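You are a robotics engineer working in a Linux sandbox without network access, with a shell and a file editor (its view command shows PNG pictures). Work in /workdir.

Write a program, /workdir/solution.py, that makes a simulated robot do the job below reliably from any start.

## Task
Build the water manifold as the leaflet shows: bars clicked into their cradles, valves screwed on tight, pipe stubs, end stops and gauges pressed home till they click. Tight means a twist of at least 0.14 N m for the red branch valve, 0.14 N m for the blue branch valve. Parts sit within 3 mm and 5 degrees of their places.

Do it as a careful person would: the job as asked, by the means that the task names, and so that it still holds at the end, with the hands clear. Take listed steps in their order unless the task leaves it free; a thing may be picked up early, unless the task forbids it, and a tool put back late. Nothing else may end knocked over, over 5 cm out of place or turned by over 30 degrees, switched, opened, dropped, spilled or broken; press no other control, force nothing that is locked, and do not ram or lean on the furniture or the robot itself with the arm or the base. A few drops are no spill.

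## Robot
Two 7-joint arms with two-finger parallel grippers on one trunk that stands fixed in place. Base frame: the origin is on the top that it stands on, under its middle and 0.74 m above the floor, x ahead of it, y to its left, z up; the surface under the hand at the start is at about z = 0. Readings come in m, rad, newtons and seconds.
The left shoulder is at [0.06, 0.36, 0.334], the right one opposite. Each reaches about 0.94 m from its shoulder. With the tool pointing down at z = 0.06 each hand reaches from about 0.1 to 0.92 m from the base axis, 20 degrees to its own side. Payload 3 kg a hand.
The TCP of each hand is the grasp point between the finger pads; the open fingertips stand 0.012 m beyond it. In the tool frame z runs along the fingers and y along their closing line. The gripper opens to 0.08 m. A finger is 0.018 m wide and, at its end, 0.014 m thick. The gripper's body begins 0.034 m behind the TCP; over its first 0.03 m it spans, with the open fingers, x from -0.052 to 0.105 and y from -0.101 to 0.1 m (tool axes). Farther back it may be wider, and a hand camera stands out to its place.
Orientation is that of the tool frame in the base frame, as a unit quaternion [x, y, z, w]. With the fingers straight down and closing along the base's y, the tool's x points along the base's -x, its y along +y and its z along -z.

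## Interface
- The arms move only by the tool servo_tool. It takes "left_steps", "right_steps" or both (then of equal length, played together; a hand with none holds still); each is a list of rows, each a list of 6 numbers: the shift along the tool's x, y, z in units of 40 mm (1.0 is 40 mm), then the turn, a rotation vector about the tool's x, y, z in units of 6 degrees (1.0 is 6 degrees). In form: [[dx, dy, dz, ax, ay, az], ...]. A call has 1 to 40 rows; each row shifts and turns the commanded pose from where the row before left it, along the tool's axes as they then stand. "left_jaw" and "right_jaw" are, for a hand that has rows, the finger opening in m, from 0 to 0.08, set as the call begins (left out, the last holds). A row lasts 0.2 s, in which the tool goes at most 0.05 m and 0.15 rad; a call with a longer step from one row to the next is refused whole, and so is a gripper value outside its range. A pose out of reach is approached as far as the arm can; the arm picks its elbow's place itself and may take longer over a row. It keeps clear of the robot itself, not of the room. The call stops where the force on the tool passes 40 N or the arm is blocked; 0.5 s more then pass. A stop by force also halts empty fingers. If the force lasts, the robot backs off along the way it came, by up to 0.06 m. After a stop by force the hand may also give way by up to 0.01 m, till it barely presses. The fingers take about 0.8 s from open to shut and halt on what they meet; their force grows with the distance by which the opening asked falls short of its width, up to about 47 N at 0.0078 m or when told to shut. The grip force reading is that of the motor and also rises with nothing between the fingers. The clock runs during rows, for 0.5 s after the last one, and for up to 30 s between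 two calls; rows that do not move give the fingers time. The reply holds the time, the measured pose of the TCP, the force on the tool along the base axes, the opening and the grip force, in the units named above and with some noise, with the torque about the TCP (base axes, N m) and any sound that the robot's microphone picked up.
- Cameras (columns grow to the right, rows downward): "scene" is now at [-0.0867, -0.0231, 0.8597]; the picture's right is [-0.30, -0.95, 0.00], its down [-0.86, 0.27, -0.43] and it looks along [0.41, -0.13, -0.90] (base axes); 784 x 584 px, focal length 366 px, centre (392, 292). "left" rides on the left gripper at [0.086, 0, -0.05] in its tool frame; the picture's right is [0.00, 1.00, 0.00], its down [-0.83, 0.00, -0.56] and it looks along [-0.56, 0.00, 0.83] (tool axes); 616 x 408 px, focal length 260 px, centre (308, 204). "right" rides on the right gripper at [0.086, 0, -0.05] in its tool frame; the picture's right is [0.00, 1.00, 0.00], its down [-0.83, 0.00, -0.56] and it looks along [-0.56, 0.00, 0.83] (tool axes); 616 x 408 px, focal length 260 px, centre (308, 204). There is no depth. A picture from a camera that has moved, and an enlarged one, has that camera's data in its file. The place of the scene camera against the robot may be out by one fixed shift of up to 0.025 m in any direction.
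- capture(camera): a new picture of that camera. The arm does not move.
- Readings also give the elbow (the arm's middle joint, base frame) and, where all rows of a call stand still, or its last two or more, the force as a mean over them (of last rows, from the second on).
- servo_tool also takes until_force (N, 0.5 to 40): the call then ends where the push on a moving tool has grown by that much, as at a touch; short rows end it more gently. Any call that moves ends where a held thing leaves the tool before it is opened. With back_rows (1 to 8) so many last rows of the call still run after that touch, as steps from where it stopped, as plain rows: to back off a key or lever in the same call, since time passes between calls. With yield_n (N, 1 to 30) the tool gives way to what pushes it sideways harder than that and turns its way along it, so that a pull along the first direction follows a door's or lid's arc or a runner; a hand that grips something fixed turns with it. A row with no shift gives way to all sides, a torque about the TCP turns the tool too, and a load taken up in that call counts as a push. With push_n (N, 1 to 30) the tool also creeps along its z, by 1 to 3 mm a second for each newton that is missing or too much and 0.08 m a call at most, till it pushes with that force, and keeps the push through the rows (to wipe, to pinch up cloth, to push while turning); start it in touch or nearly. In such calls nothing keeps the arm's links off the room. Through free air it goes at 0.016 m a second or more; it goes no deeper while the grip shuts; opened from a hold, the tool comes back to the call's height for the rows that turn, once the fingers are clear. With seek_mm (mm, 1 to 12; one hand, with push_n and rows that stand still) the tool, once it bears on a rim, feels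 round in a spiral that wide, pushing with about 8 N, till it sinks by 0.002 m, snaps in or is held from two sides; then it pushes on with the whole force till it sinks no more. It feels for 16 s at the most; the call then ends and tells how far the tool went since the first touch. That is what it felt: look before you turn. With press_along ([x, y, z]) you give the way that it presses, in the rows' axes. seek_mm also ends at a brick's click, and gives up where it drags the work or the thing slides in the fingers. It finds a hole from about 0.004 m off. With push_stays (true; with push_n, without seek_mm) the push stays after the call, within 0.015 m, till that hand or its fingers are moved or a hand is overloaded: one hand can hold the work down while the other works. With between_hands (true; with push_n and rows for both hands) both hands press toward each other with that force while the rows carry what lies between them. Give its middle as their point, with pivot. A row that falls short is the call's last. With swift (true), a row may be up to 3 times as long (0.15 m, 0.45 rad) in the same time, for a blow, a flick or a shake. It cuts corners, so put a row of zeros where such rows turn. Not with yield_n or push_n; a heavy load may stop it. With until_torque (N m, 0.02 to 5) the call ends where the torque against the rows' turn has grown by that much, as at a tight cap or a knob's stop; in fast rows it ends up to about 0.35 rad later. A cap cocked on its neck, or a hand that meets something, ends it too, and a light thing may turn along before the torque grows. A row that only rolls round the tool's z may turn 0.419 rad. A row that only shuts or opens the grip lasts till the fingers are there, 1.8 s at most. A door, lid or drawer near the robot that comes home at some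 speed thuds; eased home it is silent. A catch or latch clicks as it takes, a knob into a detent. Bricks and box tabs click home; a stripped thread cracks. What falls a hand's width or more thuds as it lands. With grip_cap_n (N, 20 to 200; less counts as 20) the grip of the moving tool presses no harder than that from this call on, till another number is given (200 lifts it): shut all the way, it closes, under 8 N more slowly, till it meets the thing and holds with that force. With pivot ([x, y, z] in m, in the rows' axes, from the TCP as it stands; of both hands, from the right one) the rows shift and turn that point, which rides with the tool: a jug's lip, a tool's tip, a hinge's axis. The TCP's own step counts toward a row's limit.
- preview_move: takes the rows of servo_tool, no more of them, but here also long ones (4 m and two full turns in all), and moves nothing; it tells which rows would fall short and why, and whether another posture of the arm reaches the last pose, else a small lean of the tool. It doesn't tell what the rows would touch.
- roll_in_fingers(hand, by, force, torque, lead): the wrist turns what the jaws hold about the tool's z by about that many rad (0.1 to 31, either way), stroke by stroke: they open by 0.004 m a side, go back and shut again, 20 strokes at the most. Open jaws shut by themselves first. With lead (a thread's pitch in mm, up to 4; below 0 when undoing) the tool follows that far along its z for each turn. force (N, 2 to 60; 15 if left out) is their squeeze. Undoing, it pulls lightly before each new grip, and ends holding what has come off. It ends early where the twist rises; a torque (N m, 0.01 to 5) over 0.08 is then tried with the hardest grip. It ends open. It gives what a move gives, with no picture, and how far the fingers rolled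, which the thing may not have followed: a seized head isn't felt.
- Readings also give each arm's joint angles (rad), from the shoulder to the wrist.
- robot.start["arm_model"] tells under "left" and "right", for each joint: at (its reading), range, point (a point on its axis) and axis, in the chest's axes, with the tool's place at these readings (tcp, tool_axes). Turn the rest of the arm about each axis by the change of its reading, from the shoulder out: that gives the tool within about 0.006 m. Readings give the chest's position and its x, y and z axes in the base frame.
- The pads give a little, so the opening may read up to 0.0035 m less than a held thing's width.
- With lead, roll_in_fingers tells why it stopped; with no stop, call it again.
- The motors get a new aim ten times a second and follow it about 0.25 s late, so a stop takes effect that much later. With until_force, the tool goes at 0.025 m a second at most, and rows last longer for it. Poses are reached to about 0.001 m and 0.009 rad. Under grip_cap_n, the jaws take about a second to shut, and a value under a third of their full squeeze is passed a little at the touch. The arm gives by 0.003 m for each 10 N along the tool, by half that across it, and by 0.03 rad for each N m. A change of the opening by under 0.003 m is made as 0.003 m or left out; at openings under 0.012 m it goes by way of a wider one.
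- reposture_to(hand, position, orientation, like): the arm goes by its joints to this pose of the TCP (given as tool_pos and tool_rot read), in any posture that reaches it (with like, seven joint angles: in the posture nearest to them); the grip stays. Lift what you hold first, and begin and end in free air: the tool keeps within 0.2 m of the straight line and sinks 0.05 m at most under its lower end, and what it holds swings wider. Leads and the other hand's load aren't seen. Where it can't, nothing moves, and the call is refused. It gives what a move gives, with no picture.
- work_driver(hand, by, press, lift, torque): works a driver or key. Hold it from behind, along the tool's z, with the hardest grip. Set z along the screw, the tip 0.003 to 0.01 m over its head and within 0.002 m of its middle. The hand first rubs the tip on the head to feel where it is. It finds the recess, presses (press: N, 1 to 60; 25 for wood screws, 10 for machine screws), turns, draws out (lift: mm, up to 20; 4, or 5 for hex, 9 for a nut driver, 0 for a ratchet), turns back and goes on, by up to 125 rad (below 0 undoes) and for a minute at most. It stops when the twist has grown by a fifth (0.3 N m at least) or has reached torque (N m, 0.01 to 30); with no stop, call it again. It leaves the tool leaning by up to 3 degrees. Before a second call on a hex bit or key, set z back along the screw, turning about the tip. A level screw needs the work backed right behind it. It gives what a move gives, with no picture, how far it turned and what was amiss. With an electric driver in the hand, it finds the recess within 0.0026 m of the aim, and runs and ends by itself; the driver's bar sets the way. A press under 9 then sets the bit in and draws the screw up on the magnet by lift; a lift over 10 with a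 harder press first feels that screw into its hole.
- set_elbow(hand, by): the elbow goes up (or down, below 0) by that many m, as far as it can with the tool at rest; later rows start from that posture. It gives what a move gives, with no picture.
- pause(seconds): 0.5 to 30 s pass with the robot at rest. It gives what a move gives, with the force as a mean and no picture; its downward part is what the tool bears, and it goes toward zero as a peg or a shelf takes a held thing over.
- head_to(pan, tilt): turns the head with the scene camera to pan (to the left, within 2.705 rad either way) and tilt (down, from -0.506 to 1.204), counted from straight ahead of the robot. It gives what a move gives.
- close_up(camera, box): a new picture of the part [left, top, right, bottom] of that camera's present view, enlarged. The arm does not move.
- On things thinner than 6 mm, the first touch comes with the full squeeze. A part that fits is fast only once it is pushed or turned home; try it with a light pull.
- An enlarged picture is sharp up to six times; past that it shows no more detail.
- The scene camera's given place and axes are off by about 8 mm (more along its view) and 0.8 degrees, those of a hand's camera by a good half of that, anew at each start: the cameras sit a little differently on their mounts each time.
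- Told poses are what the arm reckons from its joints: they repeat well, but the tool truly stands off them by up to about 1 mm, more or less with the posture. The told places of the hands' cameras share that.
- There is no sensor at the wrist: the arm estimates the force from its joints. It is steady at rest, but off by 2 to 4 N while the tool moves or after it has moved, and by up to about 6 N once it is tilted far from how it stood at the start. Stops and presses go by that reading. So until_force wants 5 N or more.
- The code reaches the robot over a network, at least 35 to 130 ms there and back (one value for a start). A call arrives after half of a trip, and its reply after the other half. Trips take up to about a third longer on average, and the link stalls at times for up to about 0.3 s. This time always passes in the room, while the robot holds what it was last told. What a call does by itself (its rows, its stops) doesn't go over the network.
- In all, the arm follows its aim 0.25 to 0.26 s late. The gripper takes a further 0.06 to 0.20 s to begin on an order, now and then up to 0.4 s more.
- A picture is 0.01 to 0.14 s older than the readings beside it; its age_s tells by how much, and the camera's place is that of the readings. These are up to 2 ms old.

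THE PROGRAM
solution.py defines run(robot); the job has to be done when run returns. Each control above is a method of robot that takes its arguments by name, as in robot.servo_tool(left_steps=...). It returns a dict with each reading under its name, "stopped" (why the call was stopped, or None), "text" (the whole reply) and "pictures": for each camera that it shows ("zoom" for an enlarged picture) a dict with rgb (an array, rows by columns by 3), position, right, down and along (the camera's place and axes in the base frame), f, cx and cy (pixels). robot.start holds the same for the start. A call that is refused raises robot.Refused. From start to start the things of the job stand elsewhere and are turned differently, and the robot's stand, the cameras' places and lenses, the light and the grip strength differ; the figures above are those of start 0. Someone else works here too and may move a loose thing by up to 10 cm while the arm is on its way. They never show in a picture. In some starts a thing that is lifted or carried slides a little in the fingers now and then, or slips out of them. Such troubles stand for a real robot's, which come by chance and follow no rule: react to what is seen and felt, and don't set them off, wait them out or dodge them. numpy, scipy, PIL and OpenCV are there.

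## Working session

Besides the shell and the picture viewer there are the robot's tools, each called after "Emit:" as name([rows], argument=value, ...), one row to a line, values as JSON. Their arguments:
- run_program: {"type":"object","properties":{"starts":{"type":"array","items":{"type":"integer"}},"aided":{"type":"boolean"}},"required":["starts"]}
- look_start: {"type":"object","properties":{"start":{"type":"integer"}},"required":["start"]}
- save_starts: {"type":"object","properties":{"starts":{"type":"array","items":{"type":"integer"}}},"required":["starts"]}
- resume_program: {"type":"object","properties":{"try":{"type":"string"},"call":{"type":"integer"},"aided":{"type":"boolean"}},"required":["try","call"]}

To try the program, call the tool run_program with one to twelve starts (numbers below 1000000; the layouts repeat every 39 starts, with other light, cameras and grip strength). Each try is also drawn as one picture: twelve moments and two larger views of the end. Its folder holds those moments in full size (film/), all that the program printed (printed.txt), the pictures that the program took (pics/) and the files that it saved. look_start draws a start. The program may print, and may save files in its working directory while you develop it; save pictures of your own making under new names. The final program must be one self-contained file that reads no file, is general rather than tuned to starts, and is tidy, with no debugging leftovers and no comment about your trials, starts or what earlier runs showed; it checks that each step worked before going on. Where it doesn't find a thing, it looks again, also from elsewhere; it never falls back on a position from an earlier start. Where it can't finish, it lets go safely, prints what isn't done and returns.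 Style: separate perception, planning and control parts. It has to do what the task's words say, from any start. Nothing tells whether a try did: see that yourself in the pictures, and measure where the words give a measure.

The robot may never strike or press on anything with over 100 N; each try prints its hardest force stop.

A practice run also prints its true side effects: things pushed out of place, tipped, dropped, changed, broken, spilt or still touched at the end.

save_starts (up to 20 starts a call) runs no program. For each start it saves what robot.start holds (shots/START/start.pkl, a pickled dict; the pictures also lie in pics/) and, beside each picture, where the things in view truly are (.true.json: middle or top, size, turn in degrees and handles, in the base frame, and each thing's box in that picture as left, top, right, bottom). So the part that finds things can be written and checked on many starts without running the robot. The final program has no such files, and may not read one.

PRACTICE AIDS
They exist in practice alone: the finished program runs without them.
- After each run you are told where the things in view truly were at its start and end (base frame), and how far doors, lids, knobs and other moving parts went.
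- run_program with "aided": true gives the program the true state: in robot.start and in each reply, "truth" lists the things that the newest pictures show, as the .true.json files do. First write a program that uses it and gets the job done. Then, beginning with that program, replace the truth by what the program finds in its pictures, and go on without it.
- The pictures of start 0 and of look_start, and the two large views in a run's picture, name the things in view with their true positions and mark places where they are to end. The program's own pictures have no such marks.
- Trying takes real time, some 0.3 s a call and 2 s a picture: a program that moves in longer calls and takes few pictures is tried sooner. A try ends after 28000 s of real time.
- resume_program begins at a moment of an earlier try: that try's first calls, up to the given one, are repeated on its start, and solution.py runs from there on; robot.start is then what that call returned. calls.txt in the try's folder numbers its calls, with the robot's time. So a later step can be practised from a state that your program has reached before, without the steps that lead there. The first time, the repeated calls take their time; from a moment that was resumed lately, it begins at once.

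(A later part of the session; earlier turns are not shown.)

```bash
cd /workdir && cat src/26_find.py src/40_kin.py
```

```text
# ======================================================================================
# Perception: finding things
# ======================================================================================

class Sheet:
    """A view laid flat on a level just above the bench, for matching stencils of the parts."""
    CELL, LEVEL, PAD = 2 * MM, 0.02, 130

    def __init__(self, view, area, known):
        self.eye, self.origin = view.eye, np.asarray(area[0]) - self.PAD * self.CELL
        x, y = np.meshgrid(*(np.arange(a, b, self.CELL) for a, b in zip(*area)))
        points = np.stack([x, y, np.full_like(x, self.LEVEL)], -1)
        share = view.sample(view.project(points)) * view.shows(points)[..., None]
        self.share = np.pad(share, ((self.PAD, self.PAD), (self.PAD, self.PAD), (0, 0)))
        for thing in known:
            self.blank(thing)

    def cells(self, points):
        """Where points appear on the sheet."""
        ray = points - self.eye
        on_level = self.eye + ray * (self.LEVEL - self.eye[2]) / np.minimum(ray[..., 2:], -0.01)
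        return (on_level[..., :2] - self.origin) / self.CELL

    def blank(self, thing):
        mask = np.zeros(self.share.shape[:2], np.uint8)
        for solid in thing.shape.solids:
            ring = cv2.convexHull(self.cells(carry(thing.pose, solid.corners)).round().astype(np.int32))
            cv2.fillConvexPoly(mask, ring, 1)
            cv2.polylines(mask, [ring], True, 1, 2)
        self.share[mask > 0] = 0

    def stencil(self, shape, pose, colours):
        """Weights for each colour, with a rim that should not show it, and the corner cell."""
        corners = [carry(pose, s.corners) for s in shape.solids]
        cells = [self.cells(c) for c in corners]
        low = np.concatenate(cells).min(0).astype(int) - 4
        size = np.concatenate(cells).max(0).astype(int) + 5 - low
        label = np.zeros(size[::-1] * 2, np.uint8)
        for k in np.argsort([-np.linalg.norm(c.mean(0) - self.eye) for c in corners]):
            ring = cv2.convexHull((cells[k] - low + 0.25).astype(np.float32) * 2)
            cv2.fillConvexPoly(label, (ring * 16).astype(np.int32), int(shape.colours[k]), shift=4)
        rim = cv2.dilate(label, np.ones((11, 11))).astype(bool) & ~cv2.dilate(label, np.ones((3, 3))).astype(bool)
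        weights = np.stack([TELLING[c] * (label == c) - 0.6 / len(colours) * rim for c in colours], -1)
        return cv2.resize(weights.astype(np.float32), size.tolist(), interpolation=cv2.INTER_AREA), low

    def match(self, kind, colour, low, high):
        """The best place for a kind of thing with its middle between two cells: (gain, thing)."""
        shape = shape_of(kind, colour)
        colours = [c for c in set(shape.colours) if TELLING[c] > 0]
        middle = (low + high) // 2
        place = self.origin + middle * self.CELL
        x0, y0 = np.maximum(low - self.PAD, 0)
        evidence = (self.share[y0:high[1] + self.PAD, x0:high[0] + self.PAD] @ LIKENESS[colours].T).clip(-1, 1)
        best = (0.0, None)
        for rest, turns, step in rest_poses(kind):
            for yaw in np.arange(0, turns - 1e-6, step):
                pose = shift(*place) @ spin(EZ, yaw) @ rest
                weights, corner = self.stencil(shape, pose, colours)
                x, y = corner + low - middle - (x0, y0)
                width, height = weights.shape[1::-1] + high - low
                window = evidence[max(y, 0):y + height, max(x, 0):x + width]
                if window.shape[:2] == (height, width):
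                    _, score, _, at = cv2.minMaxLoc(cv2.matchTemplate(window, weights, cv2.TM_CCORR))
                    gain = score - 0.42 * np.abs(weights).sum()
                    if gain > best[0]:
                        best = (gain, Thing(kind, colour, shift(*(at + low - middle) * self.CELL) @ pose))
        return best

    def blobs(self, colours):
        """Patches of these colours: first cell, last cell, and the area of each colour (m2)."""
        mask = (self.share[..., colours].sum(-1) > 0.5).astype(np.uint8)
        mask = cv2.morphologyEx(mask, cv2.MORPH_CLOSE, np.ones((3, 3)))
        count, labels, stats, _ = cv2.connectedComponentsWithStats(cv2.morphologyEx(mask, cv2.MORPH_OPEN, np.ones((3, 3))))
        for k in range(1, count):
            x, y, w, h, cells = stats[k]
            if cells >= 40:
                inside = cv2.dilate((labels[y - 3:y + h + 3, x - 3:x + w + 3] == k).astype(np.uint8), np.ones((7, 7)))
                areas = self.share[y - 3:y + h + 3, x - 3:x + w + 3][inside > 0].sum(0) * self.CELL ** 2
                yield np.array([x, y]), np.array([x + w, y + h]), areas

    def guesses(self, kinds):
        """Explains the sheet's coloured patches by things of these kinds, the largest gain first."""
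        colours = list({c for kind in kinds for c in shape_of(*kind).colours if TELLING[c] > 0})
        found, tried = [], set()
        for _ in range(5):
            fresh = [b for b in self.blobs(colours) if (*b[0], *b[1]) not in tried]
            for low, high, areas in fresh:
                matches = [self.match(*kind, low, high) for kind in kinds if could_be(*kind, areas)]
                _, thing = max(matches, key=lambda m: m[0], default=(0, None))
                if thing is None:
                    tried.add((*low, *high))
                    continue
                if (high - low).max() * self.CELL > 2 * thing.shape.radius + 0.04:
                    cell = ((thing.middle[:2] - self.origin) / self.CELL).astype(int)
                    thing = self.match(thing.kind, thing.colour, cell - 6, cell + 6)[1] or thing
                found.append(thing)
                self.blank(thing)
        return found


def could_be(kind, colour, areas):
    """Whether a patch holds enough of the colours that a kind of thing must show (mm2)."""
    needs = {"board": {WOOD: 15000}, "rack": {WOOD: 2000}, "bar": {BRASS: 2000, colour: 300},
             "valve": {BRASS: 250, colour: 50}, "end stop": {BRASS: 200}, "gauge": {}}.get(kind, {colour: 400})
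    if kind == "gauge" and areas[WHITE] < 300 * MM ** 2:
        needs = {BRASS: 200}
    return all(areas[c] > a * MM ** 2 for c, a in needs.items())


def overlap(a, b):
    """Whether two things would take up the same room."""
    if np.linalg.norm(a.middle - b.middle) > a.shape.radius + b.shape.radius:
        return False
    return b.shape.distance(carry(inverse(b.pose), a.points)).min() < -4.5 * MM


def discover(views, wanted, known, area):
    """Up to the wanted numbers of things (a count for each kind and colour) beside the known ones."""
    rated = []
    for view in views:
        guesses = Sheet(view, area, known).guesses(list(wanted))
        for thing in guesses:
            fit_on_bench(thing, [view], known + guesses)
            others = known + [g for g in guesses if not overlap(g, thing)]
            ratings = [agreement(thing, [v], others) for v in views]
            if max(score * (shown > 0.5) for score, _, shown in ratings) > 0.55:
                rated.append((sum((score - 0.3) * size for score, size, _ in ratings), thing))
    found, left = [], Counter(wanted)
    for gain, thing in sorted(rated, key=lambda r: -r[0]):
        if gain > 0 and left[thing.kind, thing.colour] > 0 and not any(overlap(thing, o) for o in known + found):
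            found.append(thing)
            left[thing.kind, thing.colour] -= 1
    return found


def stubs_in(rack, views, wanted, known):
    """The stubs that stand in a rack's free holes."""
    found = []
    for x in RACK_HOLES:
        rated = []
        for kind, colour in wanted:
            stub = Thing(kind, colour, rack.pose @ shift(x, 0, RACK_FLOOR))
            if not any(overlap(stub, o) for o in known if o is not rack):
                score, size, _ = agreement(stub, views, known)
                rated.append(((score - 0.15) * size * (score > 0.3), stub))
        gain, stub = max(rated, key=lambda r: r[0], default=(0, None))
        if gain > 0:
            found.append(stub)
    return found


def find_leaflet(views, board):
    """The leaflet behind the board: the pose in which its card's rim parts pale from coloured."""
    corners = shape_of("leaflet", WHITE).solids[0].corners[[0, 2, 3, 1]]
    share = np.linspace(0.02, 0.98, 16)[:, None, None]
    rim = corners + share * (np.roll(corners, -1, 0) - corners)
    inward = unit(np.roll(corners, -2, 0) - np.roll(corners, -1, 0))
    best = np.array([board.pose[0, 3] + 0.24, board.pose[1, 3], 0.0])
    for step, counts in ((0.016, (9, 13, 8)), (0.006, (3, 3, 3)), (0.003, (3, 3, 3))):
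        tries = best + step * np.array(list(itertools.product(*(range(-n, n + 1) for n in counts)))) * (1, 1, 3)
        poses = frame(rot(EZ, tries[:, 2]), tries * (1, 1, 0))
        inner, outer = (carry(poses, (rim + side * step * inward).reshape(-1, 3)) for side in (1, -1))
        score = np.zeros(len(tries))
        for view in views:
            pale = [view.sample(view.project(p)) @ np.array([0, 0, 0, 0, 0, 1, 0.7]) for p in (inner, outer)]
            score += ((pale[0] - pale[1]) * (view.shows(inner) & view.shows(outer))).sum(1)
        best = tries[score.argmax()]
    return Thing("leaflet", WHITE, poses[score.argmax()]) if score.max() > 8 else None


# ======================================================================================
# Planning: the arms
# ======================================================================================

def angle_about(axis, u, v):
    """The turn about the axis that brings u to v."""
    dot = (u * v).sum(-1) - (u @ axis) * (v @ axis)
    return np.arctan2(np.cross(u, v) @ axis, dot)


def two_turns(a, b, u, v, side):
    """Angles with rot(a) rot(b) u = v for crossing axes, and whether they exist."""
    c = a @ b
    alpha = (c * (u @ b) - v @ a) / (c * c - 1)
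    beta = (c * (v @ a) - u @ b) / (c * c - 1)
    rest = ((u * u).sum(-1) - alpha ** 2 - beta ** 2 - 2 * alpha * beta * c) / (1 - c * c)
    gamma = side * np.sqrt(np.maximum(rest, 0))
    z = alpha[..., None] * a + beta[..., None] * b + gamma[..., None] * np.cross(a, b)
    return angle_about(a, z, v), angle_about(b, u, z), rest > 0


# Balls that cover an arm standing straight up: link, place from the shoulder, radius (mm).
ARM_BALLS = np.array([
    (0, 0, -75, 0, 60), (0, 0, -30, 0, 60), (0, 0, -30, -60, 58), (0, 0, 0, -120, 58),
    (1, 0, 30, 0, 60), (1, 0, 75, 0, 60), (1, 0, 30, 60, 58), (1, 0, 0, 120, 58), (1, 0, 0, 170, 58),
    (2, 0, 0, 220, 60), (2, 35, 25, 272, 60), (2, 82, 60, 316, 56), (2, 82, 20, 316, 56),
    (3, 82, -20, 316, 56), (3, 82, -60, 316, 56), (3, 35, -25, 360, 60), (3, 0, 0, 415, 60),
    (4, 0, 0, 475, 60), (4, 0, 45, 520, 52), (4, 0, 80, 570, 38), (4, 0, 90, 615, 38), (4, 0, 90, 655, 40),
    (4, 0, 80, 700, 54), (4, 0, 45, 700, 54),
    (5, 0, 0, 700, 54), (5, 45, 0, 705, 56), (5, 88, 0, 735, 52), (5, 88, 0, 690, 50)])
# Balls in the tool's frame: the last link, then the hand, which only the other arm takes for balls.
WRIST_BALLS = np.array([(0, 0, -160, 48), (0, 0, -130, 48), (0, -68, -126, 27), (0, 72, -118, 14)])
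HAND_BALLS = np.array([(0, y, -70, 50) for y in (-70, 0, 70)] + [(85, 0, -70, 32), (0, 35, -10, 32), (0, -35, -10, 32)])
UPRIGHT = np.array([0, 0, 0, 0, 0, np.pi, 0])


class Arm:
    """Kinematics of one arm, from the model that the robot gives."""

    def __init__(self, start, hand):
        model = start["arm_model"][hand]
        chest = frame(np.array(start["chest axes"]).T, start["chest position"])
        self.hand, self.side = hand, 1 if hand == "left" else -1
        self.rest = np.array(model["at"])
        self.low, self.high = np.array(model["range"]).T
        self.points = carry(chest, model["point"])
        self.axes = unit(np.array(model["axis"]) @ chest[:3, :3].T)
        axes = Rotation.from_matrix(np.array(model["tool_axes"]).T).as_matrix()
        self.tool = chest @ frame(axes, model["tcp"])
        self.shoulder = self.points[0]
        self.foot = self.shoulder * (1, 1, 0)
        upright, on_tool = self.links(UPRIGHT), np.concatenate([WRIST_BALLS, HAND_BALLS]) * MM
        self.ball_links = np.r_[ARM_BALLS[:, 0], np.full(len(on_tool), 6)]
        self.ball_radii = np.r_[ARM_BALLS[:, 4] * MM, on_tool[:, 3]]
        self.ball_places = np.r_[[carry(inverse(upright[b[0]]), self.shoulder + b[1:4] * MM) for b in ARM_BALLS],
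                                 carry(self.tool, on_tool[:, :3])]

    def links(self, q):
        """How each of the seven links stands moved from the model's posture."""
        q = np.asarray(q, float)
        T, out = np.eye(4), []
        for i in range(7):
            T = T @ spin(self.axes[i], q[..., i] - self.rest[i], self.points[i])
            out.append(T)
        return out

    def tool_pose(self, q):
        return self.links(q)[-1] @ self.tool

    def balls(self, q):
        """Middles and radii of the balls that cover the arm."""
        middles = [carry(T, self.ball_places[self.ball_links == k]) for k, T in enumerate(self.links(q))]
        middles = np.concatenate(middles, -2)
        return np.concatenate([middles, np.broadcast_to(self.ball_radii[:, None], middles[..., :1].shape)], -1)

    def follow(self, q, poses):
        """Postures near a stack of given ones for nearby tool poses, and whether they reach them."""
        for _ in range(4):
            links = self.links(q)
            tool = links[-1] @ self.tool
            miss = np.c_[poses[:, :3, 3] - tool[:, :3, 3],
                         0.3 * rotvec(poses[:, :3, :3] @ np.swapaxes(tool[:, :3, :3], 1, 2))]
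            axes = np.stack([T[:, :3, :3] @ a for T, a in zip(links, self.axes)], 1)
            points = np.stack([carry(T, p) for T, p in zip(links, self.points)], 1)
            Jt = np.concatenate([np.cross(axes, tool[:, None, :3, 3] - points), 0.3 * axes], -1)
            free = np.clip(np.minimum(q - self.low, self.high - q) / 0.15, 0.02, 1)[..., None] * Jt
            step = (free @ np.linalg.solve(np.swapaxes(Jt, 1, 2) @ free + 1e-5 * np.eye(6), miss[..., None]))[..., 0]
            q = np.clip(q + step.clip(-0.3, 0.3), self.low, self.high)
        return q, np.linalg.norm(miss, axis=1) < 0.5 * MM

    def postures(self, poses, last_joint=None):
        """All postures for a stack of tool poses, the last joint sampled: (pose index, q)."""
        a, p = self.axes, self.points
        shoulder, wrist = p[0], p[4]
        if last_joint is None:
            last_joint = np.linspace(self.low[6] + 0.05, self.high[6] - 0.05, 48)
        t7 = np.broadcast_to(last_joint - self.rest[6], (len(poses), np.shape(last_joint)[-1]))
        G = (poses @ inverse(self.tool))[:, None] @ spin(a[6], -t7, p[6])
        index = np.repeat(np.arange(len(poses)), t7.shape[1])
        G, t7 = G.reshape(-1, 4, 4), t7.ravel()
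        u, v = wrist - p[3], shoulder - p[3]
        ru, rv = np.linalg.norm(np.cross(u, a[3])), np.linalg.norm(np.cross(v, a[3]))
        span = ((carry(G, wrist) - shoulder) ** 2).sum(-1) - ((u - v) @ a[3]) ** 2
        cosine = (ru ** 2 + rv ** 2 - span) / (2 * ru * rv)
        t4 = angle_about(a[3], u, v) - np.arccos(np.clip(cosine, -1, 1))
        t4 = self.within_range(t4, 3)
        keep = (np.abs(cosine) < 1) & (t4 + self.rest[3] < self.high[3])
        index, G, t4, t7 = index[keep], G[keep], t4[keep], t7[keep]
        seen_from_forearm = carry(spin(a[3], -t4, p[3]), shoulder) - wrist
        seen_from_hand = carry(inverse(G), shoulder) - wrist
        found = []
        for wrist_side in (1, -1):
            t5, t6, real = two_turns(a[4], a[5], seen_from_hand, seen_from_forearm, wrist_side)
            R = G[:, :3, :3] @ rot(a[5], -t6) @ rot(a[4], -t5) @ rot(a[3], -t4)
            for shoulder_side in (1, -1):
                t1, t2, _ = two_turns(a[0], a[1], a[2], R @ a[2], shoulder_side)
                t3 = angle_about(a[2], a[3], rot(a[1], -t2) @ rot(a[0], -t1) @ R @ a[3])
                t = self.within_range(np.stack([t1, t2, t3, t4, t5, t6, t7], -1), slice(None))
                ok = real & (t + self.rest < self.high).all(-1)
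                found.append((index[ok], t[ok] + self.rest))
        return np.concatenate([f[0] for f in found]), np.concatenate([f[1] for f in found])

    def within_range(self, turn, joint):
        floor = self.low[joint] - self.rest[joint]
        return (turn - floor) % (2 * np.pi) + floor

    def margin(self, q):
        return np.minimum(q - self.low, self.high - q).min(-1)

    def strain(self, q):
        """How awkward postures are: near joint ends, stretched, or with the elbow swung round."""
        room = np.minimum(q - self.low, self.high - q)
        near_ends = (np.maximum(1 - room / (0.4, 0.3, 0.4, 0.2, 0.4, 0.3, 0.5), 0) ** 2).sum(-1)
        stretched = np.maximum(1 - q[..., 3], 0) ** 2
        return 3 * near_ends + 8 * stretched + 0.35 * q[..., 2] ** 2 + 0.25 * q[..., 4] ** 2
```

```bash
cd /workdir && cat src/42_room.py src/44_station.py src/60_body.py dev/x1.py dev/e4.py dev/mk.sh dev/common.py
```

```text
# ======================================================================================
# Planning: free ways for an arm
# ======================================================================================

AMPLE = 30 * MM  # more clearance than this is not worked out
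LINK_MARGIN = 12 * MM  # the links keep this much farther off than the hand


@dataclass
class Load:
    """What a hand is like on a way: its opening, and the thing in it with its pose in the tool's frame."""
    opening: float
    thing: Thing = None
    hold: np.ndarray = None

    def shape(self):
        return hand_shape(round(self.opening / MM))

    def points(self):
        points = self.thing.shape.points
        return carry(self.hold, points[::1 + len(points) // 300])


class Room:
    """What one arm has to keep clear of."""

    def __init__(self, arm, things, other_balls, bench):
        self.arm, self.other_balls, self.bench = arm, other_balls, bench
        self.points = np.concatenate([t.points for t in things])
        self.tree = KDTree(self.points)

    def hand_clearance(self, tools, load):
        """Room between the hand and the things, and between the hand and the bench, for each pose."""
        corners = carry(tools, load.shape.corners)
        low, high = corners.min(1) - AMPLE, corners.max(1) + AMPLE
        points = self.points[((self.points > low.min(0)) & (self.points < high.max(0))).all(1)]
        free = np.full(len(tools), AMPLE)
        for k, T in enumerate(tools):
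            near = points[((points > low[k]) & (points < high[k])).all(1)]
            near = (near - T[:3, 3]) @ T[:3, :3]
            near = near[(np.abs(near - load.shape.middle) < np.ptp(load.shape.corners, axis=0) / 2 + AMPLE).all(1)]
            if len(near):
                free[k] = min(AMPLE, load.shape.distance(near).min())
        return free, corners[..., 2].min(1)

    def nearest(self, points, limit=AMPLE):
        return np.minimum(self.tree.query(points, distance_upper_bound=limit)[0], limit)

    def link_clearance(self, q, load):
        """Room round the links, and between the hand and the robot, less the links' margin."""
        balls, tools = self.arm.balls(q), self.arm.tool_pose(q)
        links = balls[:, :-len(HAND_BALLS)]
        far = links[:, self.arm.ball_links[:links.shape[1]] >= 2]
        free = (self.nearest(far[..., :3], 0.11) - far[..., 3]).min(1)
        (_, y0), (x1, y1) = self.bench
        outer = balls[:, self.arm.ball_links >= 2]
        x, y, z, r = np.moveaxis(outer, -1, 0)
        beside = np.maximum(np.minimum(y1 + 0.1 - y, y - y0 + 0.1), np.minimum(z - 0.35, y - y0 + 0.33))
        free = np.minimum.reduce([free, (np.minimum(x1 + 0.02 - x, beside) - r).min(1), (far[..., 2] - far[..., 3]).min(1)])
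        trunk = balls[:, self.arm.ball_links <= 1]
        wrist = links[:, len(ARM_BALLS) - 6:]
        other = np.broadcast_to(self.other_balls, (len(q),) + self.other_balls.shape)
        for ours, theirs in ((wrist, trunk), (links, other)):
            apart = np.linalg.norm(ours[:, :, None, :3] - theirs[:, None, :, :3], axis=-1)
            free = np.minimum(free, (apart - ours[:, :, None, 3] - theirs[:, None, :, 3]).min((1, 2)))
        rest = np.concatenate([trunk, other], 1)
        middles = (rest[..., :3] - tools[:, None, :3, 3]) @ tools[:, :3, :3]
        apart = load.shape.distance(middles.reshape(-1, 3)).reshape(len(q), -1) - 0.85 * rest[..., 3]
        if load.thing:
            held = load.thing.shape.distance(carry(inverse(load.hold), middles.reshape(-1, 3)))
            apart = np.minimum(apart, held.reshape(len(q), -1) - rest[..., 3])
        return np.minimum(free, apart.min(1)) - LINK_MARGIN

    def clearance(self, q, load):
        tools = self.arm.tool_pose(q)
        free = [*self.hand_clearance(tools, load), self.link_clearance(q, load)]
        if load.thing:
            points = carry(tools, load.points)
            free += [self.nearest(points).min(1) - 2 * MM, points[..., 2].min(1)]
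        return np.minimum.reduce(free)


class Router:
    """Finds a way in joint space that keeps well clear, save near its two ends."""
    WANTED = 24 * MM

    def __init__(self, room, load, start, goal):
        self.room, self.arm, self.load, self.start, self.goal = room, room.arm, load, start, goal
        ends = np.array([start, goal])
        self.end_tools = self.arm.tool_pose(ends)
        self.end_free = room.clearance(ends, load) - 2 * MM
        self.most_tilt = max(np.arccos(-self.end_tools[:, 2, 2].clip(-1, 1)).max() + 0.3, 1.2)
        self.known = {}

    def steps(self, a, b):
        n = int(np.abs(b - a) @ (0.7, 0.7, 0.5, 0.5, 0.25, 0.25, 0.13) / 0.016) + 2
        return a + np.linspace(0, 1, n)[:, None] * (b - a)

    def free(self, a, b):
        key = a.tobytes() + b.tobytes()
            q = self.steps(a, b)
            self.known[key] = self.all_free(q[len(q) // 2 % 5::5]) and self.all_free(q)

    def all_free(self, q):
        tools = self.arm.tool_pose(q)
        from_ends = np.linalg.norm(tools[:, None, :3, 3] - self.end_tools[:, :3, 3], axis=-1)
        wanted = np.minimum((self.end_free + 0.15 * np.maximum(from_ends - 0.05, 0)).min(1), self.WANTED)
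        if self.load.thing:
            over_bench = (tools[:, :2, 3] > self.room.bench[0]) & (tools[:, :2, 3] < self.room.bench[1])
            if not over_bench.all() or np.arccos(-tools[:, 2, 2].clip(-1, 1)).max() > self.most_tilt:
                return False
        return bool((self.room.clearance(q, self.load) >= wanted).all())

    def ladder(self, q):
        """A posture, and the same with the tool raised ever higher."""
        rungs, tool = [q], self.arm.tool_pose(q)
        for height in (0.04, 0.08, 0.13, 0.19, 0.26):
            rungs.append(self.arm.follow(rungs[-1][None], raised(tool, height)[None])[0][0])
            if not self.free(rungs[-2], rungs[-1]):
                return rungs[:-1]
        return rungs

    def route(self):
        """Postures from the start to the goal, or None."""
        if self.free(self.start, self.goal):
            return [self.start, self.goal]
        up, down = self.ladder(self.start), self.ladder(self.goal)
        pairs = sorted(itertools.product(range(len(up)), range(len(down))), key=lambda p: sum(p) + max(p))
        for i, j in pairs:
            if self.free(up[i], down[j]):
                return self.shorten(up[:i + 1] + down[j::-1])
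        for i, j in pairs[::3]:
            middle = (up[i] + down[j]) / 2
            for q2, q4 in ((0.0, 2.3), (-0.4, 2.3), (-0.6, 2.0)):
                via = np.array([middle[0], q2, 0, q4, 0, np.pi - q4 - q2, middle[6]])
                if self.free(up[i], via) and self.free(via, down[j]):
                    return self.shorten(up[:i + 1] + [via] + down[j::-1])
        return self.grow(up, down)

    def grow(self, up, down):
        """Grows a random tree from each end till the two meet."""
        random = np.random.default_rng(0)
        trees = [[ladder[:k + 1] for k in range(len(ladder))] for ladder in (up, down)]
        for k in range(500):
            ours, theirs = trees[k % 2], trees[1 - k % 2]
            share = random.random(7)
            aim = share * self.start + (1 - share) * self.goal + random.normal(0, 0.6, 7)
            aim = aim.clip(self.arm.low + 0.05, self.arm.high - 0.05)
            path = min(ours, key=lambda p: np.linalg.norm(p[-1] - aim))
            q = path[-1] + (aim - path[-1]) * min(1, random.uniform(0.2, 1) / np.linalg.norm(aim - path[-1]))
            if self.free(path[-1], q):
                ours.append(path + [q])
                other = min(theirs, key=lambda p: np.linalg.norm(p[-1] - q))
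                if self.free(q, other[-1]):
                    whole = ours[-1] + other[::-1]
                    return self.shorten(whole[::-1] if k % 2 else whole)
        return None

    def shorten(self, path):
        short, k = [path[0]], 0
        while k < len(path) - 1:
            k = next(j for j in range(len(path) - 1, k, -1) if j == k + 1 or self.free(path[k], path[j]))
            short.append(path[k])
        return short


# ======================================================================================
# Planning: where a hand can work
# ======================================================================================

@dataclass
class Station:
    """A tool pose to work at, with the posture from which the hand comes straight down to it."""
    hand: str
    tool: np.ndarray
    lift: float
    posture: np.ndarray
    cost: float

    @property
    def hover(self):
        return raised(self.tool, self.lift)


def crowding(room, tools, load, lift):
    """What it costs to bring the hand down to these poses past the things; inf where it can't."""
    cost = np.zeros(len(tools))
    for height in np.r_[0, np.arange(0.02, lift + 0.019, 0.02)]:
        ok = np.flatnonzero(np.isfinite(cost))
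        if len(ok):
            free, over_bench = room.hand_clearance(raised(tools[ok], height), load)
            tight = np.where((free > 2 * MM) & (over_bench > 1.2 * MM), 5 * np.exp(-(free - 2 * MM) / (4 * MM)), np.inf)
            cost[ok] = np.maximum(cost[ok], tight)
    return cost


def stations(room, tools, load, lift, now):
    """The best station for each tool pose, or None; `now` is the arm's present posture."""
    arm, best = room.arm, [None] * len(tools)
    costs = crowding(room, tools, load, lift)
    usable = np.flatnonzero(np.isfinite(costs))
    if not len(usable):
        return best
    index, q = arm.postures(tools[usable])
    keep = arm.margin(q) > 0.03
    index, q = usable[index[keep]], q[keep]
    travel = 0.03 * ((q - now) ** 2 @ (2, 2, 2, 1, 1, 1, 0.3))
    order = np.lexsort((arm.strain(q) + travel, index))
    index, q, travel = index[order], q[order], travel[order]
    rank = np.arange(len(index)) - np.searchsorted(index, index)
    for first, last in ((0, 2), (2, 8), (8, 32)):
        chosen = np.flatnonzero((rank >= first) & (rank < last) & np.array([b is None for b in best])[index])
        posture, worst = q[chosen], np.zeros(len(chosen))
        for height in np.linspace(0, lift, int(lift / 0.03) + 2):
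            if not len(chosen):
                break
            posture, reached = arm.follow(posture, raised(tools[index[chosen]], height))
            free = room.link_clearance(posture, load)
            worst = np.maximum(worst, arm.strain(posture) + 3 * np.exp(-np.maximum(free, 0) / (10 * MM)))
            ok = reached & (arm.margin(posture) > 0.02) & (free > 0)
            chosen, posture, worst = chosen[ok], posture[ok], worst[ok]
        for k, p, cost in zip(index[chosen], posture, worst + travel[chosen] + costs[index[chosen]]):
            if best[k] is None or cost < best[k].cost:
                best[k] = Station(arm.hand, tools[k], lift, p, cost)
    return best


def cheapest(options):
    return min((o for o in options if o is not None), key=lambda o: o.cost, default=None)


# ======================================================================================
# Control: the robot's calls
# ======================================================================================

class Setback(Exception):
    """A step did not work out, and the job may go on another way."""


class Body:
    """Moves the arms and keeps their newest readings."""

    def __init__(self, robot):
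        self.robot, self.reading, self.reply = robot, dict(robot.start), {}
        self.arms = {hand: Arm(robot.start, hand) for hand in HANDS}

    def call(self, name, **arguments):
        self.reply = getattr(self.robot, name)(**arguments)
        self.reading.update(self.reply)
        return self.reply

    def tool(self, hand):
        return frame(Rotation.from_quat(self.reading[hand + "_tool_rot"]).as_matrix(), self.reading[hand + "_tool_pos"])

    def posture(self, hand):
        return np.array(self.reading[hand + "_joint angles"])

    def width(self, hand):
        return self.reading[hand + "_gripper_width"]

    def force(self, hand):
        return np.array(self.reply.get(hand + "_mean force", self.reading[hand + "_force"]))

    def balls(self, hand):
        return self.arms[hand].balls(self.posture(hand))

    def rest(self, seconds=0.5):
        self.call("pause", seconds=seconds)

    def rows(self, hand, poses, step, turn):
        """Servo rows through a list of poses."""
        rows, here = [], self.tool(hand)
        for goal in poses:
            distance, angle = gap(here, goal)
            for pose in between(here, goal, int(max(distance / step, angle / turn)) + 1):
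                move = inverse(here) @ pose
                rows.append([*move[:3, 3] / (40 * MM), *rotvec(move[:3, :3]) / (6 * DEG)])
                here = pose
        return np.array(rows).tolist()

    def servo(self, hand, rows, jaw=None, **options):
        if jaw is not None:
            options[hand + "_jaw"] = float(jaw)
        return self.call("servo_tool", **{hand + "_steps": rows}, **options)

    def glide(self, hand, *poses, step=0.02, turn=0.1, still=0, **options):
        """Moves the tool on straight lines; tells why it was stopped, if it was."""
        rows = self.rows(hand, poses, step, turn) + [[0.0] * 6] * still
        for first in range(0, len(rows), 40):
            stopped = self.servo(hand, rows[first:first + 40], **options)["stopped"]
            if stopped:
                return stopped
        return None

    def stay(self, hand, rows=1, **options):
        return self.servo(hand, [[0.0] * 6] * rows, **options)

    def swing(self, hand, posture, tool=None, splits=2):
        """Goes by the joints to a posture, by halves where the robot finds no way at once."""
        arm = self.arms[hand]
        goal = arm.tool_pose(posture) if tool is None else tool
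        try:
            reply = self.call("reposture_to", hand=hand, position=goal[:3, 3].tolist(), like=posture.tolist(),
                              orientation=Rotation.from_matrix(goal[:3, :3]).as_quat().tolist())
        except self.robot.Refused as refusal:
            if not splits:
                raise Setback(f"the {hand} arm can't get there: {refusal}") from refusal
            self.swing(hand, (self.posture(hand) + posture) / 2, None, splits - 1)
            return self.swing(hand, posture, tool, splits - 1)
        if reply["stopped"]:
            raise Setback(f"the {hand} arm was stopped: {reply['stopped']}")
        return None

    def travel(self, hand, route, tool=None):
        """Follows a route of postures in legs that are nearly straight for the tool."""
        arm, legs = self.arms[hand], []
        for a, b in zip(route, route[1:]):
            for n in range(1, 9):
                ends = a + np.linspace(0, 1, 2 * n + 1)[:, None] * (b - a)
                places = arm.tool_pose(ends)[:, :3, 3]
                bulge = np.linalg.norm(places[1::2] - (places[:-1:2] + places[2::2]) / 2, axis=1)
                if bulge.max() < 0.04 and np.abs(b - a)[:6].max() / n < 1.3:
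                    break
            legs += list(ends[2::2])
        for k, posture in enumerate(legs):
            self.swing(hand, posture, tool if k == len(legs) - 1 else None)

    def picture(self, hand, box=None):
        if box is None:
            return self.robot.capture(camera=hand)["pictures"][hand]
        return self.robot.close_up(camera=hand, box=[float(v) for v in box])["pictures"]["zoom"]

import pickle,time
def D(x,y,z,yaw=0.,tilt=0.): return frame(rot(EZ,yaw*DEG)@rot(EY,tilt*DEG)@pointing_down(0),[x,y,z])
class X(Body):
    def __init__(s,robot,start=None):
        if start is not None:
            now=robot.start;s.robot=robot;s.reading=dict(start);s.reading.update(now);s.reply={};s.arms={h:Arm(start,h) for h in HANDS}
        else: super().__init__(robot)
        s.things=[Thing('mast',ANY,np.eye(4))]+[Thing('arm foot',ANY,shift(*a.foot)) for a in s.arms.values()]
        s.things+=[Thing('board',WOOD,shift(.316,-.15)),Thing('leaflet',WHITE,shift(.6,-.079)@spin(EZ,-.035)),Thing('box',ANY,np.eye(4),Shape([box(ANY,(350,430),(70,250),(0,105)),box(ANY,(400,440),(-560,-400),(0,105))],.01))]
        s.bench=np.array([[-.06,-.825],[.83,.525]])
    def room(s,h): return Room(s.arms[h],s.things,s.balls('left' if h=='right' else 'right'),s.bench)
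    def to(s,h,q,T=None,load=None):
        t=time.process_time();r=Router(s.room(h),load or Load(s.width(h)),s.posture(h),q).route()
        t0=s.reading['t'];s.travel(h,r,T);print('  route',len(r),round(time.process_time()-t,2),'sim',round(s.reading['t']-t0,1),'dq',np.abs(s.posture(h)-q).max().round(3))
    def over(s,h,Ts,lift=0.06,opening=.05,load=None):
        Ts=np.array(Ts).reshape(-1,4,4);st=cheapest(stations(s.room(h),Ts,load or Load(opening),lift,s.posture(h)))
        print('  station',st.posture.round(2),round(st.cost,2));s.to(h,st.posture,st.hover,load);return st.tool
    def park(s,h): s.to(h,np.array([-0.9,-0.9,0,2.5,0,1.5,0]))
    def up(s,h,dz,**kw): return s.glide(h,raised(s.tool(h),dz),**kw)
    def zoom(s,h,z=1,c=(308,204)):
        w,hh=308/z,204/z;return s.picture(h,[c[0]-w,c[1]-hh,c[0]+w,c[1]+hh])
    def txt(s,h,tag=''):
        o='left' if h=='right' else 'right'
        t='|'.join(l for l in s.reply['text'].split('\n') if not any(k in l for k in('chest','head pan','joint angles','elbow','joints allow','tool_rot')) and not l.startswith(o))
        print('>>',tag,t.replace(h+'_','').replace('tool_','').replace('gripper_','').replace(', ',',')[:700])
def run(robot):
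    b=X(robot);h='left'
    b.park('right')
    T=b.over(h,[D(0.1505,0.171,0.018,-107.4+f,t) for f in(0,180) for t in(0,15,-15,30,-30)])
    b.glide(h,T,jaw=0.05,still=2);b.txt(h,'down')
    b.stay(h,jaw=0.0);b.txt(h,'grip')
    bar=Thing('bar',RED,shift(.1505,.171)@spin(EZ,-107.4*DEG));hold=inverse(T)@bar.pose;L=Load(.028,bar,hold)
    b.up(h,.06,still=3);b.txt(h,'up');b.zoom(h)
    T=b.over(h,[shift(.269,-.15,.02)@spin(EZ,s*np.pi/2)@inverse(hold) for s in(1,-1)],load=L)
    b.glide(h,raised(T,.022),still=3);b.txt(h,'over');b.zoom(h)
    b.glide(h,raised(T,-.004),until_force=8);b.txt(h,'touch');b.zoom(h)
    down=(T[:3,:3].T@-EZ).tolist()
    for n in (8,15,22,30):
        b.stay(h,8,push_n=n,press_along=down);b.txt(h,'push%d'%n)
    b.zoom(h)
    b.stay(h,jaw=0.05);b.txt(h,'open')
    b.up(h,.1)
    T=b.over(h,[D(0.2645,0.068,0.057,y) for y in(-90,0,90)]);b.glide(h,T,still=2,jaw=0.045)
    b.stay(h,jaw=0.0);b.txt(h,'grip valve')
    b.up(h,.12,still=3);b.txt(h,'up');b.zoom(h)
    T=b.over(h,D(0.269,-0.15,0.125,-45));b.glide(h,T,still=3);b.txt(h,'over');b.zoom(h,2,(308,260))
    b.up(h,-.025,until_force=6);b.txt(h,'touch');b.zoom(h,2,(308,260))
    b.stay(h,5,push_n=10);b.txt(h,'push');b.zoom(h,2,(308,260))
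    for k in range(3):
        b.call('roll_in_fingers',hand=h,by=6.28,force=20,torque=0.2,lead=1.5);b.txt(h,'roll');b.zoom(h,2,(308,260))
#!/bin/bash
# experiment build: mk.sh eN
cd /workdir; cat $(ls src/*.py | grep -v 'src/[789]') dev/x1.py dev/$1.py > solution.py
import sys,glob,json,pickle,time,os
sys.path.insert(0,'/workdir/dev')
from mont import mont,lab
for _f in sorted(glob.glob('/workdir/src/*.py')): exec(compile(open(_f).read(),_f,'exec'))
def loadpic(f):
    f=f.rsplit('.',1)[0] if f.endswith(('.png','.json')) else f
    d=json.load(open(f+'.json'))
    d={k:(np.array(v) if isinstance(v,list) else v) for k,v in d.items()}
    d['rgb']=np.ascontiguousarray(cv2.imread(f+'.png')[...,::-1]);return d
PAL=np.array([[60,90,60],[110,150,190],[0,220,255],[0,0,255],[255,60,0],[255,255,255],[110,110,110],[255,0,255]],float)
def showclass(v): return (np.moveaxis(v.share,0,-1)@PAL[:7]).clip(0,255).astype('u1')
def overlay(v,things,im=None,others=None,col=(0,255,0),k=1):
    im=np.ascontiguousarray(v.rgb[...,::-1]) if im is None else im
    if k!=1 and im.shape[1]==v.size[0]: im=cv2.resize(im,None,fx=k,fy=k,interpolation=cv2.INTER_CUBIC)
    for t in things:
        P,n,i=outline(v,t,others or things,count=900)
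        for u in (v.project(P)+.5)*k-.5: im[int(round(u[1])),int(round(u[0]))]=col
    return im
def wire(v,things,im=None,col=(255,0,255),k=1):
    im=np.ascontiguousarray(v.rgb[...,::-1]) if im is None else im
    if k!=1 and im.shape[1]==v.size[0]: im=cv2.resize(im,None,fx=k,fy=k,interpolation=cv2.INTER_CUBIC)
    for t in things:
        for s in t.shape.solids:
            c=carry(t.pose,s.corners)
            if v.local(c)[:,2].min()<0.005: continue
            u=cv2.convexHull(((v.project(c)+.5)*k-.5).astype('f4'))
            cv2.polylines(im,[(u*16).astype('i4')],True,col,1,cv2.LINE_AA,4)
    return im
```

View /workdir/start0/pics/000_scene.png

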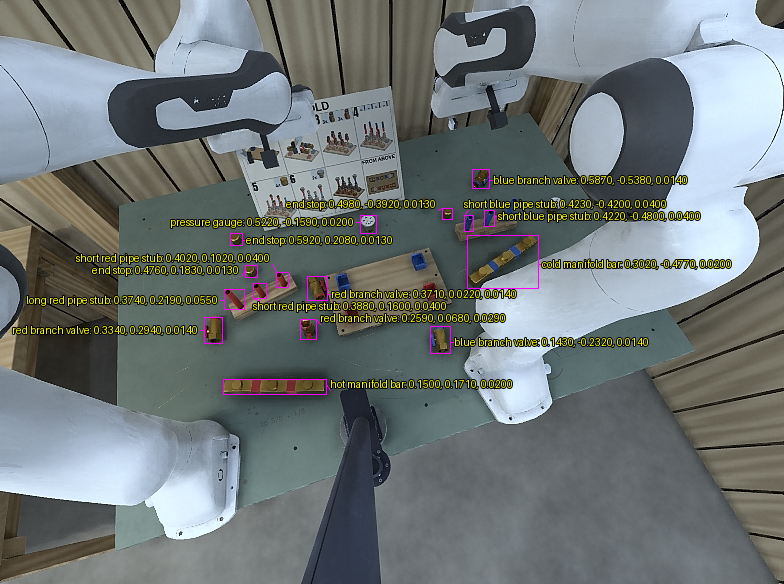

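```bash
cd /workdir && ls runs runs/013_start0 runs/013_start0/pics; cat runs/013_start0/calls.txt | cut -c1-220
```

```text
runs:
002_start1
004_start0
005_start0
006_start0
007_start0
007_start21
008_start0
008_start1
008_start10
008_start11
008_start2
008_start3
008_start4
008_start5
008_start6
008_start7
008_start8
008_start9
009_start0
010_start0
011_start0
012_start0
013_start0

runs/013_start0:
calls.txt
film
film.png
pics
printed.txt
solution.py

runs/013_start0/pics:
000_left.json
000_left.png
000_right.json
000_right.png
000_scene.json
000_scene.png
013_zoom.json
013_zoom.png
022_zoom.json
022_zoom.png
024_zoom.json
024_zoom.png
031_zoom.json
031_zoom.png
040_zoom.json
040_zoom.png
043_zoom.json
043_zoom.png
046_zoom.json
046_zoom.png
048_zoom.json
048_zoom.png
050_zoom.json
050_zoom.png
053_zoom.json
053_zoom.png
055_zoom.json
055_zoom.png
1 1.5 s reposture_to
2 3.0 s reposture_to
3 4.4 s reposture_to
4 6.0 s reposture_to
5 7.6 s reposture_to
6 9.2 s reposture_to
7 10.8 s reposture_to
8 12.6 s servo_tool
9 14.3 s servo_tool
10 17.3 s servo_tool
11 17.4 s close_up
12 19.4 s reposture_to
13 21.2 s reposture_to
14 24.3 s reposture_to
15 25.4 s reposture_to
16 27.0 s servo_tool
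17 27.1 s close_up
18 28.9 s servo_tool
19 28.9 s close_up
20 31.1 s servo_tool
21 33.3 s servo_tool
22 35.5 s servo_tool
23 37.6 s servo_tool
24 37.7 s close_up
25 39.3 s servo_tool
26 41.1 s servo_tool
27 43.7 s reposture_to
28 45.5 s servo_tool
29 46.6 s servo_tool
30 49.0 s servo_tool
31 49.1 s close_up
32 51.0 s reposture_to
33 53.0 s servo_tool
34 53.0 s close_up
35 54.6 s servo_tool
36 54.7 s close_up
37 56.2 s servo_tool
38 56.3 s close_up
39 58.4 s roll_in_fingers
40 58.5 s close_up
41 60.5 s roll_in_fingers
42 60.6 s close_up
43 62.7 s roll_in_fingers
44 62.7 s close_up
```

View /workdir/runs/013_start0/film.png

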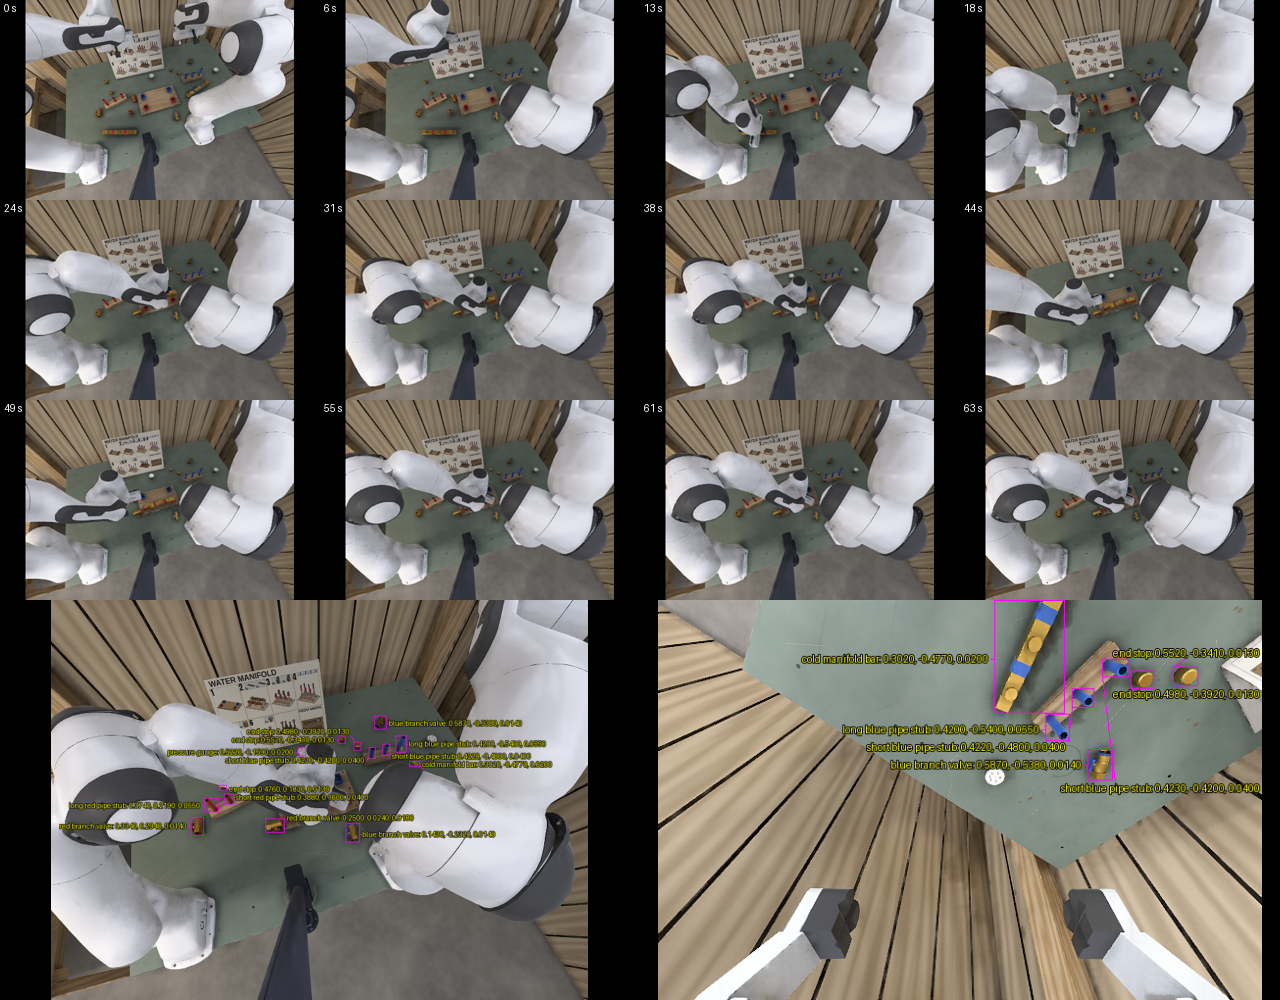

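```bash
cd /workdir && cat runs/013_start0/printed.txt | cut -c1-330; cat dev/mont.py
```

```text
  route 2 0.13 sim 3.0 dq 0.027
  station [ 1.96  0.19 -1.05  2.83 -2.5  -0.27  1.56] 2.31
  route 3 0.15 sim 7.8 dq 0.02
>> down t: 12.6|pos: [0.1505,0.1713,0.0186]|force: [-0.6,-0.1,0.6]|mean force: [-0.41,0.02,0.41]|moment: [-0.06,-0.24,0.1]|width: 0.0501|force: 0.1
>> grip t: 14.3|pos: [0.1505,0.1716,0.0187]|force: [0.3,0.3,0.1]|mean force: [-0.48,0.19,1.47]|moment: [0.1,-0.15,0.18]|width: 0.028|force: 46.7
>> up t: 17.3|pos: [0.1501,0.1712,0.0786]|force: [0.5,-0.7,-6.1]|mean force: [0.44,-0.33,-6.3]|moment: [0.02,0.12,-0.11]|width: 0.028|force: 47.2
  station [ 1.15  0.39  0.03  2.22 -0.02  0.53 -0.37] 0.73
  route 3 0.4 sim 8.1 dq 0.01
>> over t: 27.0|pos: [0.2689,-0.1497,0.06]|force: [-0.3,0.1,-6.0]|mean force: [-0.26,-0.07,-6.15]|moment: [-0.04,-0.05,-0.02]|width: 0.028|force: 47.3
>> touch t: 28.9|pos: [0.2683,-0.1505,0.0402]|force: [-0.7,0.8,-3.5]|moment: [-0.08,-0.15,0.14]|width: 0.028|force: 47.4|stopped in row 2 (left hand): the force on the tool changed by as much as was asked; the commanded pose now lies on the row's line,as far along as the tool got
>> push8 t: 31.1|pos: [0.2682,-0.1504,0.0396]|force: [-1.8,4.3,3.5]|mean force: [-1.89,4.04,2.41]|moment: [-0.21,-0.16,0.11]|width: 0.028|force: 47.2
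>> push15 t: 33.3|pos: [0.2683,-0.1504,0.0395]|force: [-3.1,6.7,8.9]|mean force: [-3.14,6.87,9.22]|moment: [-0.15,-0.13,0.08]|width: 0.028|force: 46.5
>> push22 t: 35.5|pos: [0.2683,-0.1503,0.0395]|force: [-4.5,10.4,18.2]|mean force: [-4.33,9.97,16.46]|moment: [-0.04,-0.13,0.04]|width: 0.028|force: 46.1
>> push30 t: 37.6|pos: [0.2682,-0.1497,0.0386]|force: [-8.3,14.6,28.1]|mean force: [-7.26,13.66,24.41]|moment: [0.39,-0.08,0.02]|width: 0.028|force: 47.3|heard: snap
>> open t: 39.3|pos: [0.2681,-0.1497,0.0386]|force: [-0.2,-0.8,-0.5]|mean force: [-0.26,-0.64,-0.85]|moment: [0.2,-0.12,-0.06]|width: 0.0501|force: 0.0
  station [ 0.98 -0.08 -0.02  2.86 -0.    0.35  0.96] 0.16
  route 2 0.03 sim 2.6 dq 0.103
>> grip valve t: 46.6|pos: [0.264,0.0678,0.0566]|force: [-0.2,0.1,0.0]|mean force: [-0.23,0.05,-0.03]|moment: [-0.01,-0.07,0.02]|width: 0.0|force: 34.6
>> up t: 49.0|pos: [0.2642,0.0682,0.1768]|force: [-0.1,-1.6,-0.9]|mean force: [-0.16,-1.4,-0.82]|moment: [0.27,0.02,-0.07]|width: 0.0|force: 34.3
  station [ 0.98  0.22  0.2   2.21 -0.07  0.72  0.44] 0.13
  route 2 0.03 sim 2.0 dq 0.009
>> over t: 53.0|pos: [0.2694,-0.1503,0.1251]|force: [-0.6,0.2,0.3]|mean force: [-0.51,0.14,0.16]|moment: [0.03,-0.19,0.04]|width: 0.0|force: 34.8
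>> touch t: 54.6|pos: [0.2694,-0.1503,0.0998]|force: [0.0,0.5,1.0]|moment: [0.03,-0.07,0.19]|width: 0.0|force: 34.6
>> push t: 56.2|pos: [0.2698,-0.15,0.0817]|force: [0.3,0.6,0.9]|mean force: [0.26,0.12,0.5]|moment: [-0.12,0.01,0.31]|width: 0.0|force: 34.8
>> roll t: 58.4|pos: [0.2698,-0.1501,0.0819]|force: [0.2,0.6,0.9]|mean force: [0.21,0.57,0.86]|moment: [-0.12,0.0,0.31]|width: 0.0|force: 34.9|fingers rolled: 0.0|strokes: 0|stopped: the jaws are shut,and hold nothing
>> roll t: 60.5|pos: [0.2698,-0.1501,0.0819]|force: [0.2,0.6,0.9]|mean force: [0.19,0.57,0.87]|moment: [-0.12,0.0,0.31]|width: 0.0|force: 34.8|fingers rolled: 0.0|strokes: 0|stopped: the jaws are shut,and hold nothing
>> roll t: 62.7|pos: [0.2698,-0.1501,0.0819]|force: [0.2,0.6,0.9]|mean force: [0.19,0.58,0.86]|moment: [-0.12,0.01,0.31]|width: 0.0|force: 35.1|fingers rolled: 0.0|strokes: 0|stopped: the jaws are shut,and hold nothing
import cv2,numpy as np,sys
def mont(ims,cols,w=None):
    if w: ims=[cv2.resize(i,(w,int(i.shape[0]*w/i.shape[1])),interpolation=cv2.INTER_AREA if w<i.shape[1] else cv2.INTER_CUBIC) for i in ims]
    H=max(i.shape[0] for i in ims);W=max(i.shape[1] for i in ims)
    rows=(len(ims)+cols-1)//cols
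    o=np.zeros((rows*H,cols*W,3),np.uint8)
    for k,i in enumerate(ims):
        o[k//cols*H:k//cols*H+i.shape[0],k%cols*W:k%cols*W+i.shape[1]]=i
    return o
def lab(im,t):
    im=im.copy();cv2.putText(im,str(t),(4,18),0,0.6,(0,0,0),4);cv2.putText(im,str(t),(4,18),0,0.6,(0,255,255),1);return im
if __name__=='__main__':
    out,cols,w=sys.argv[1],int(sys.argv[2]),int(sys.argv[3])
    cv2.imwrite(out,mont([lab(cv2.imread(f),f.split('/')[-1][:-4]) for f in sys.argv[4:]],cols,w or None))
```

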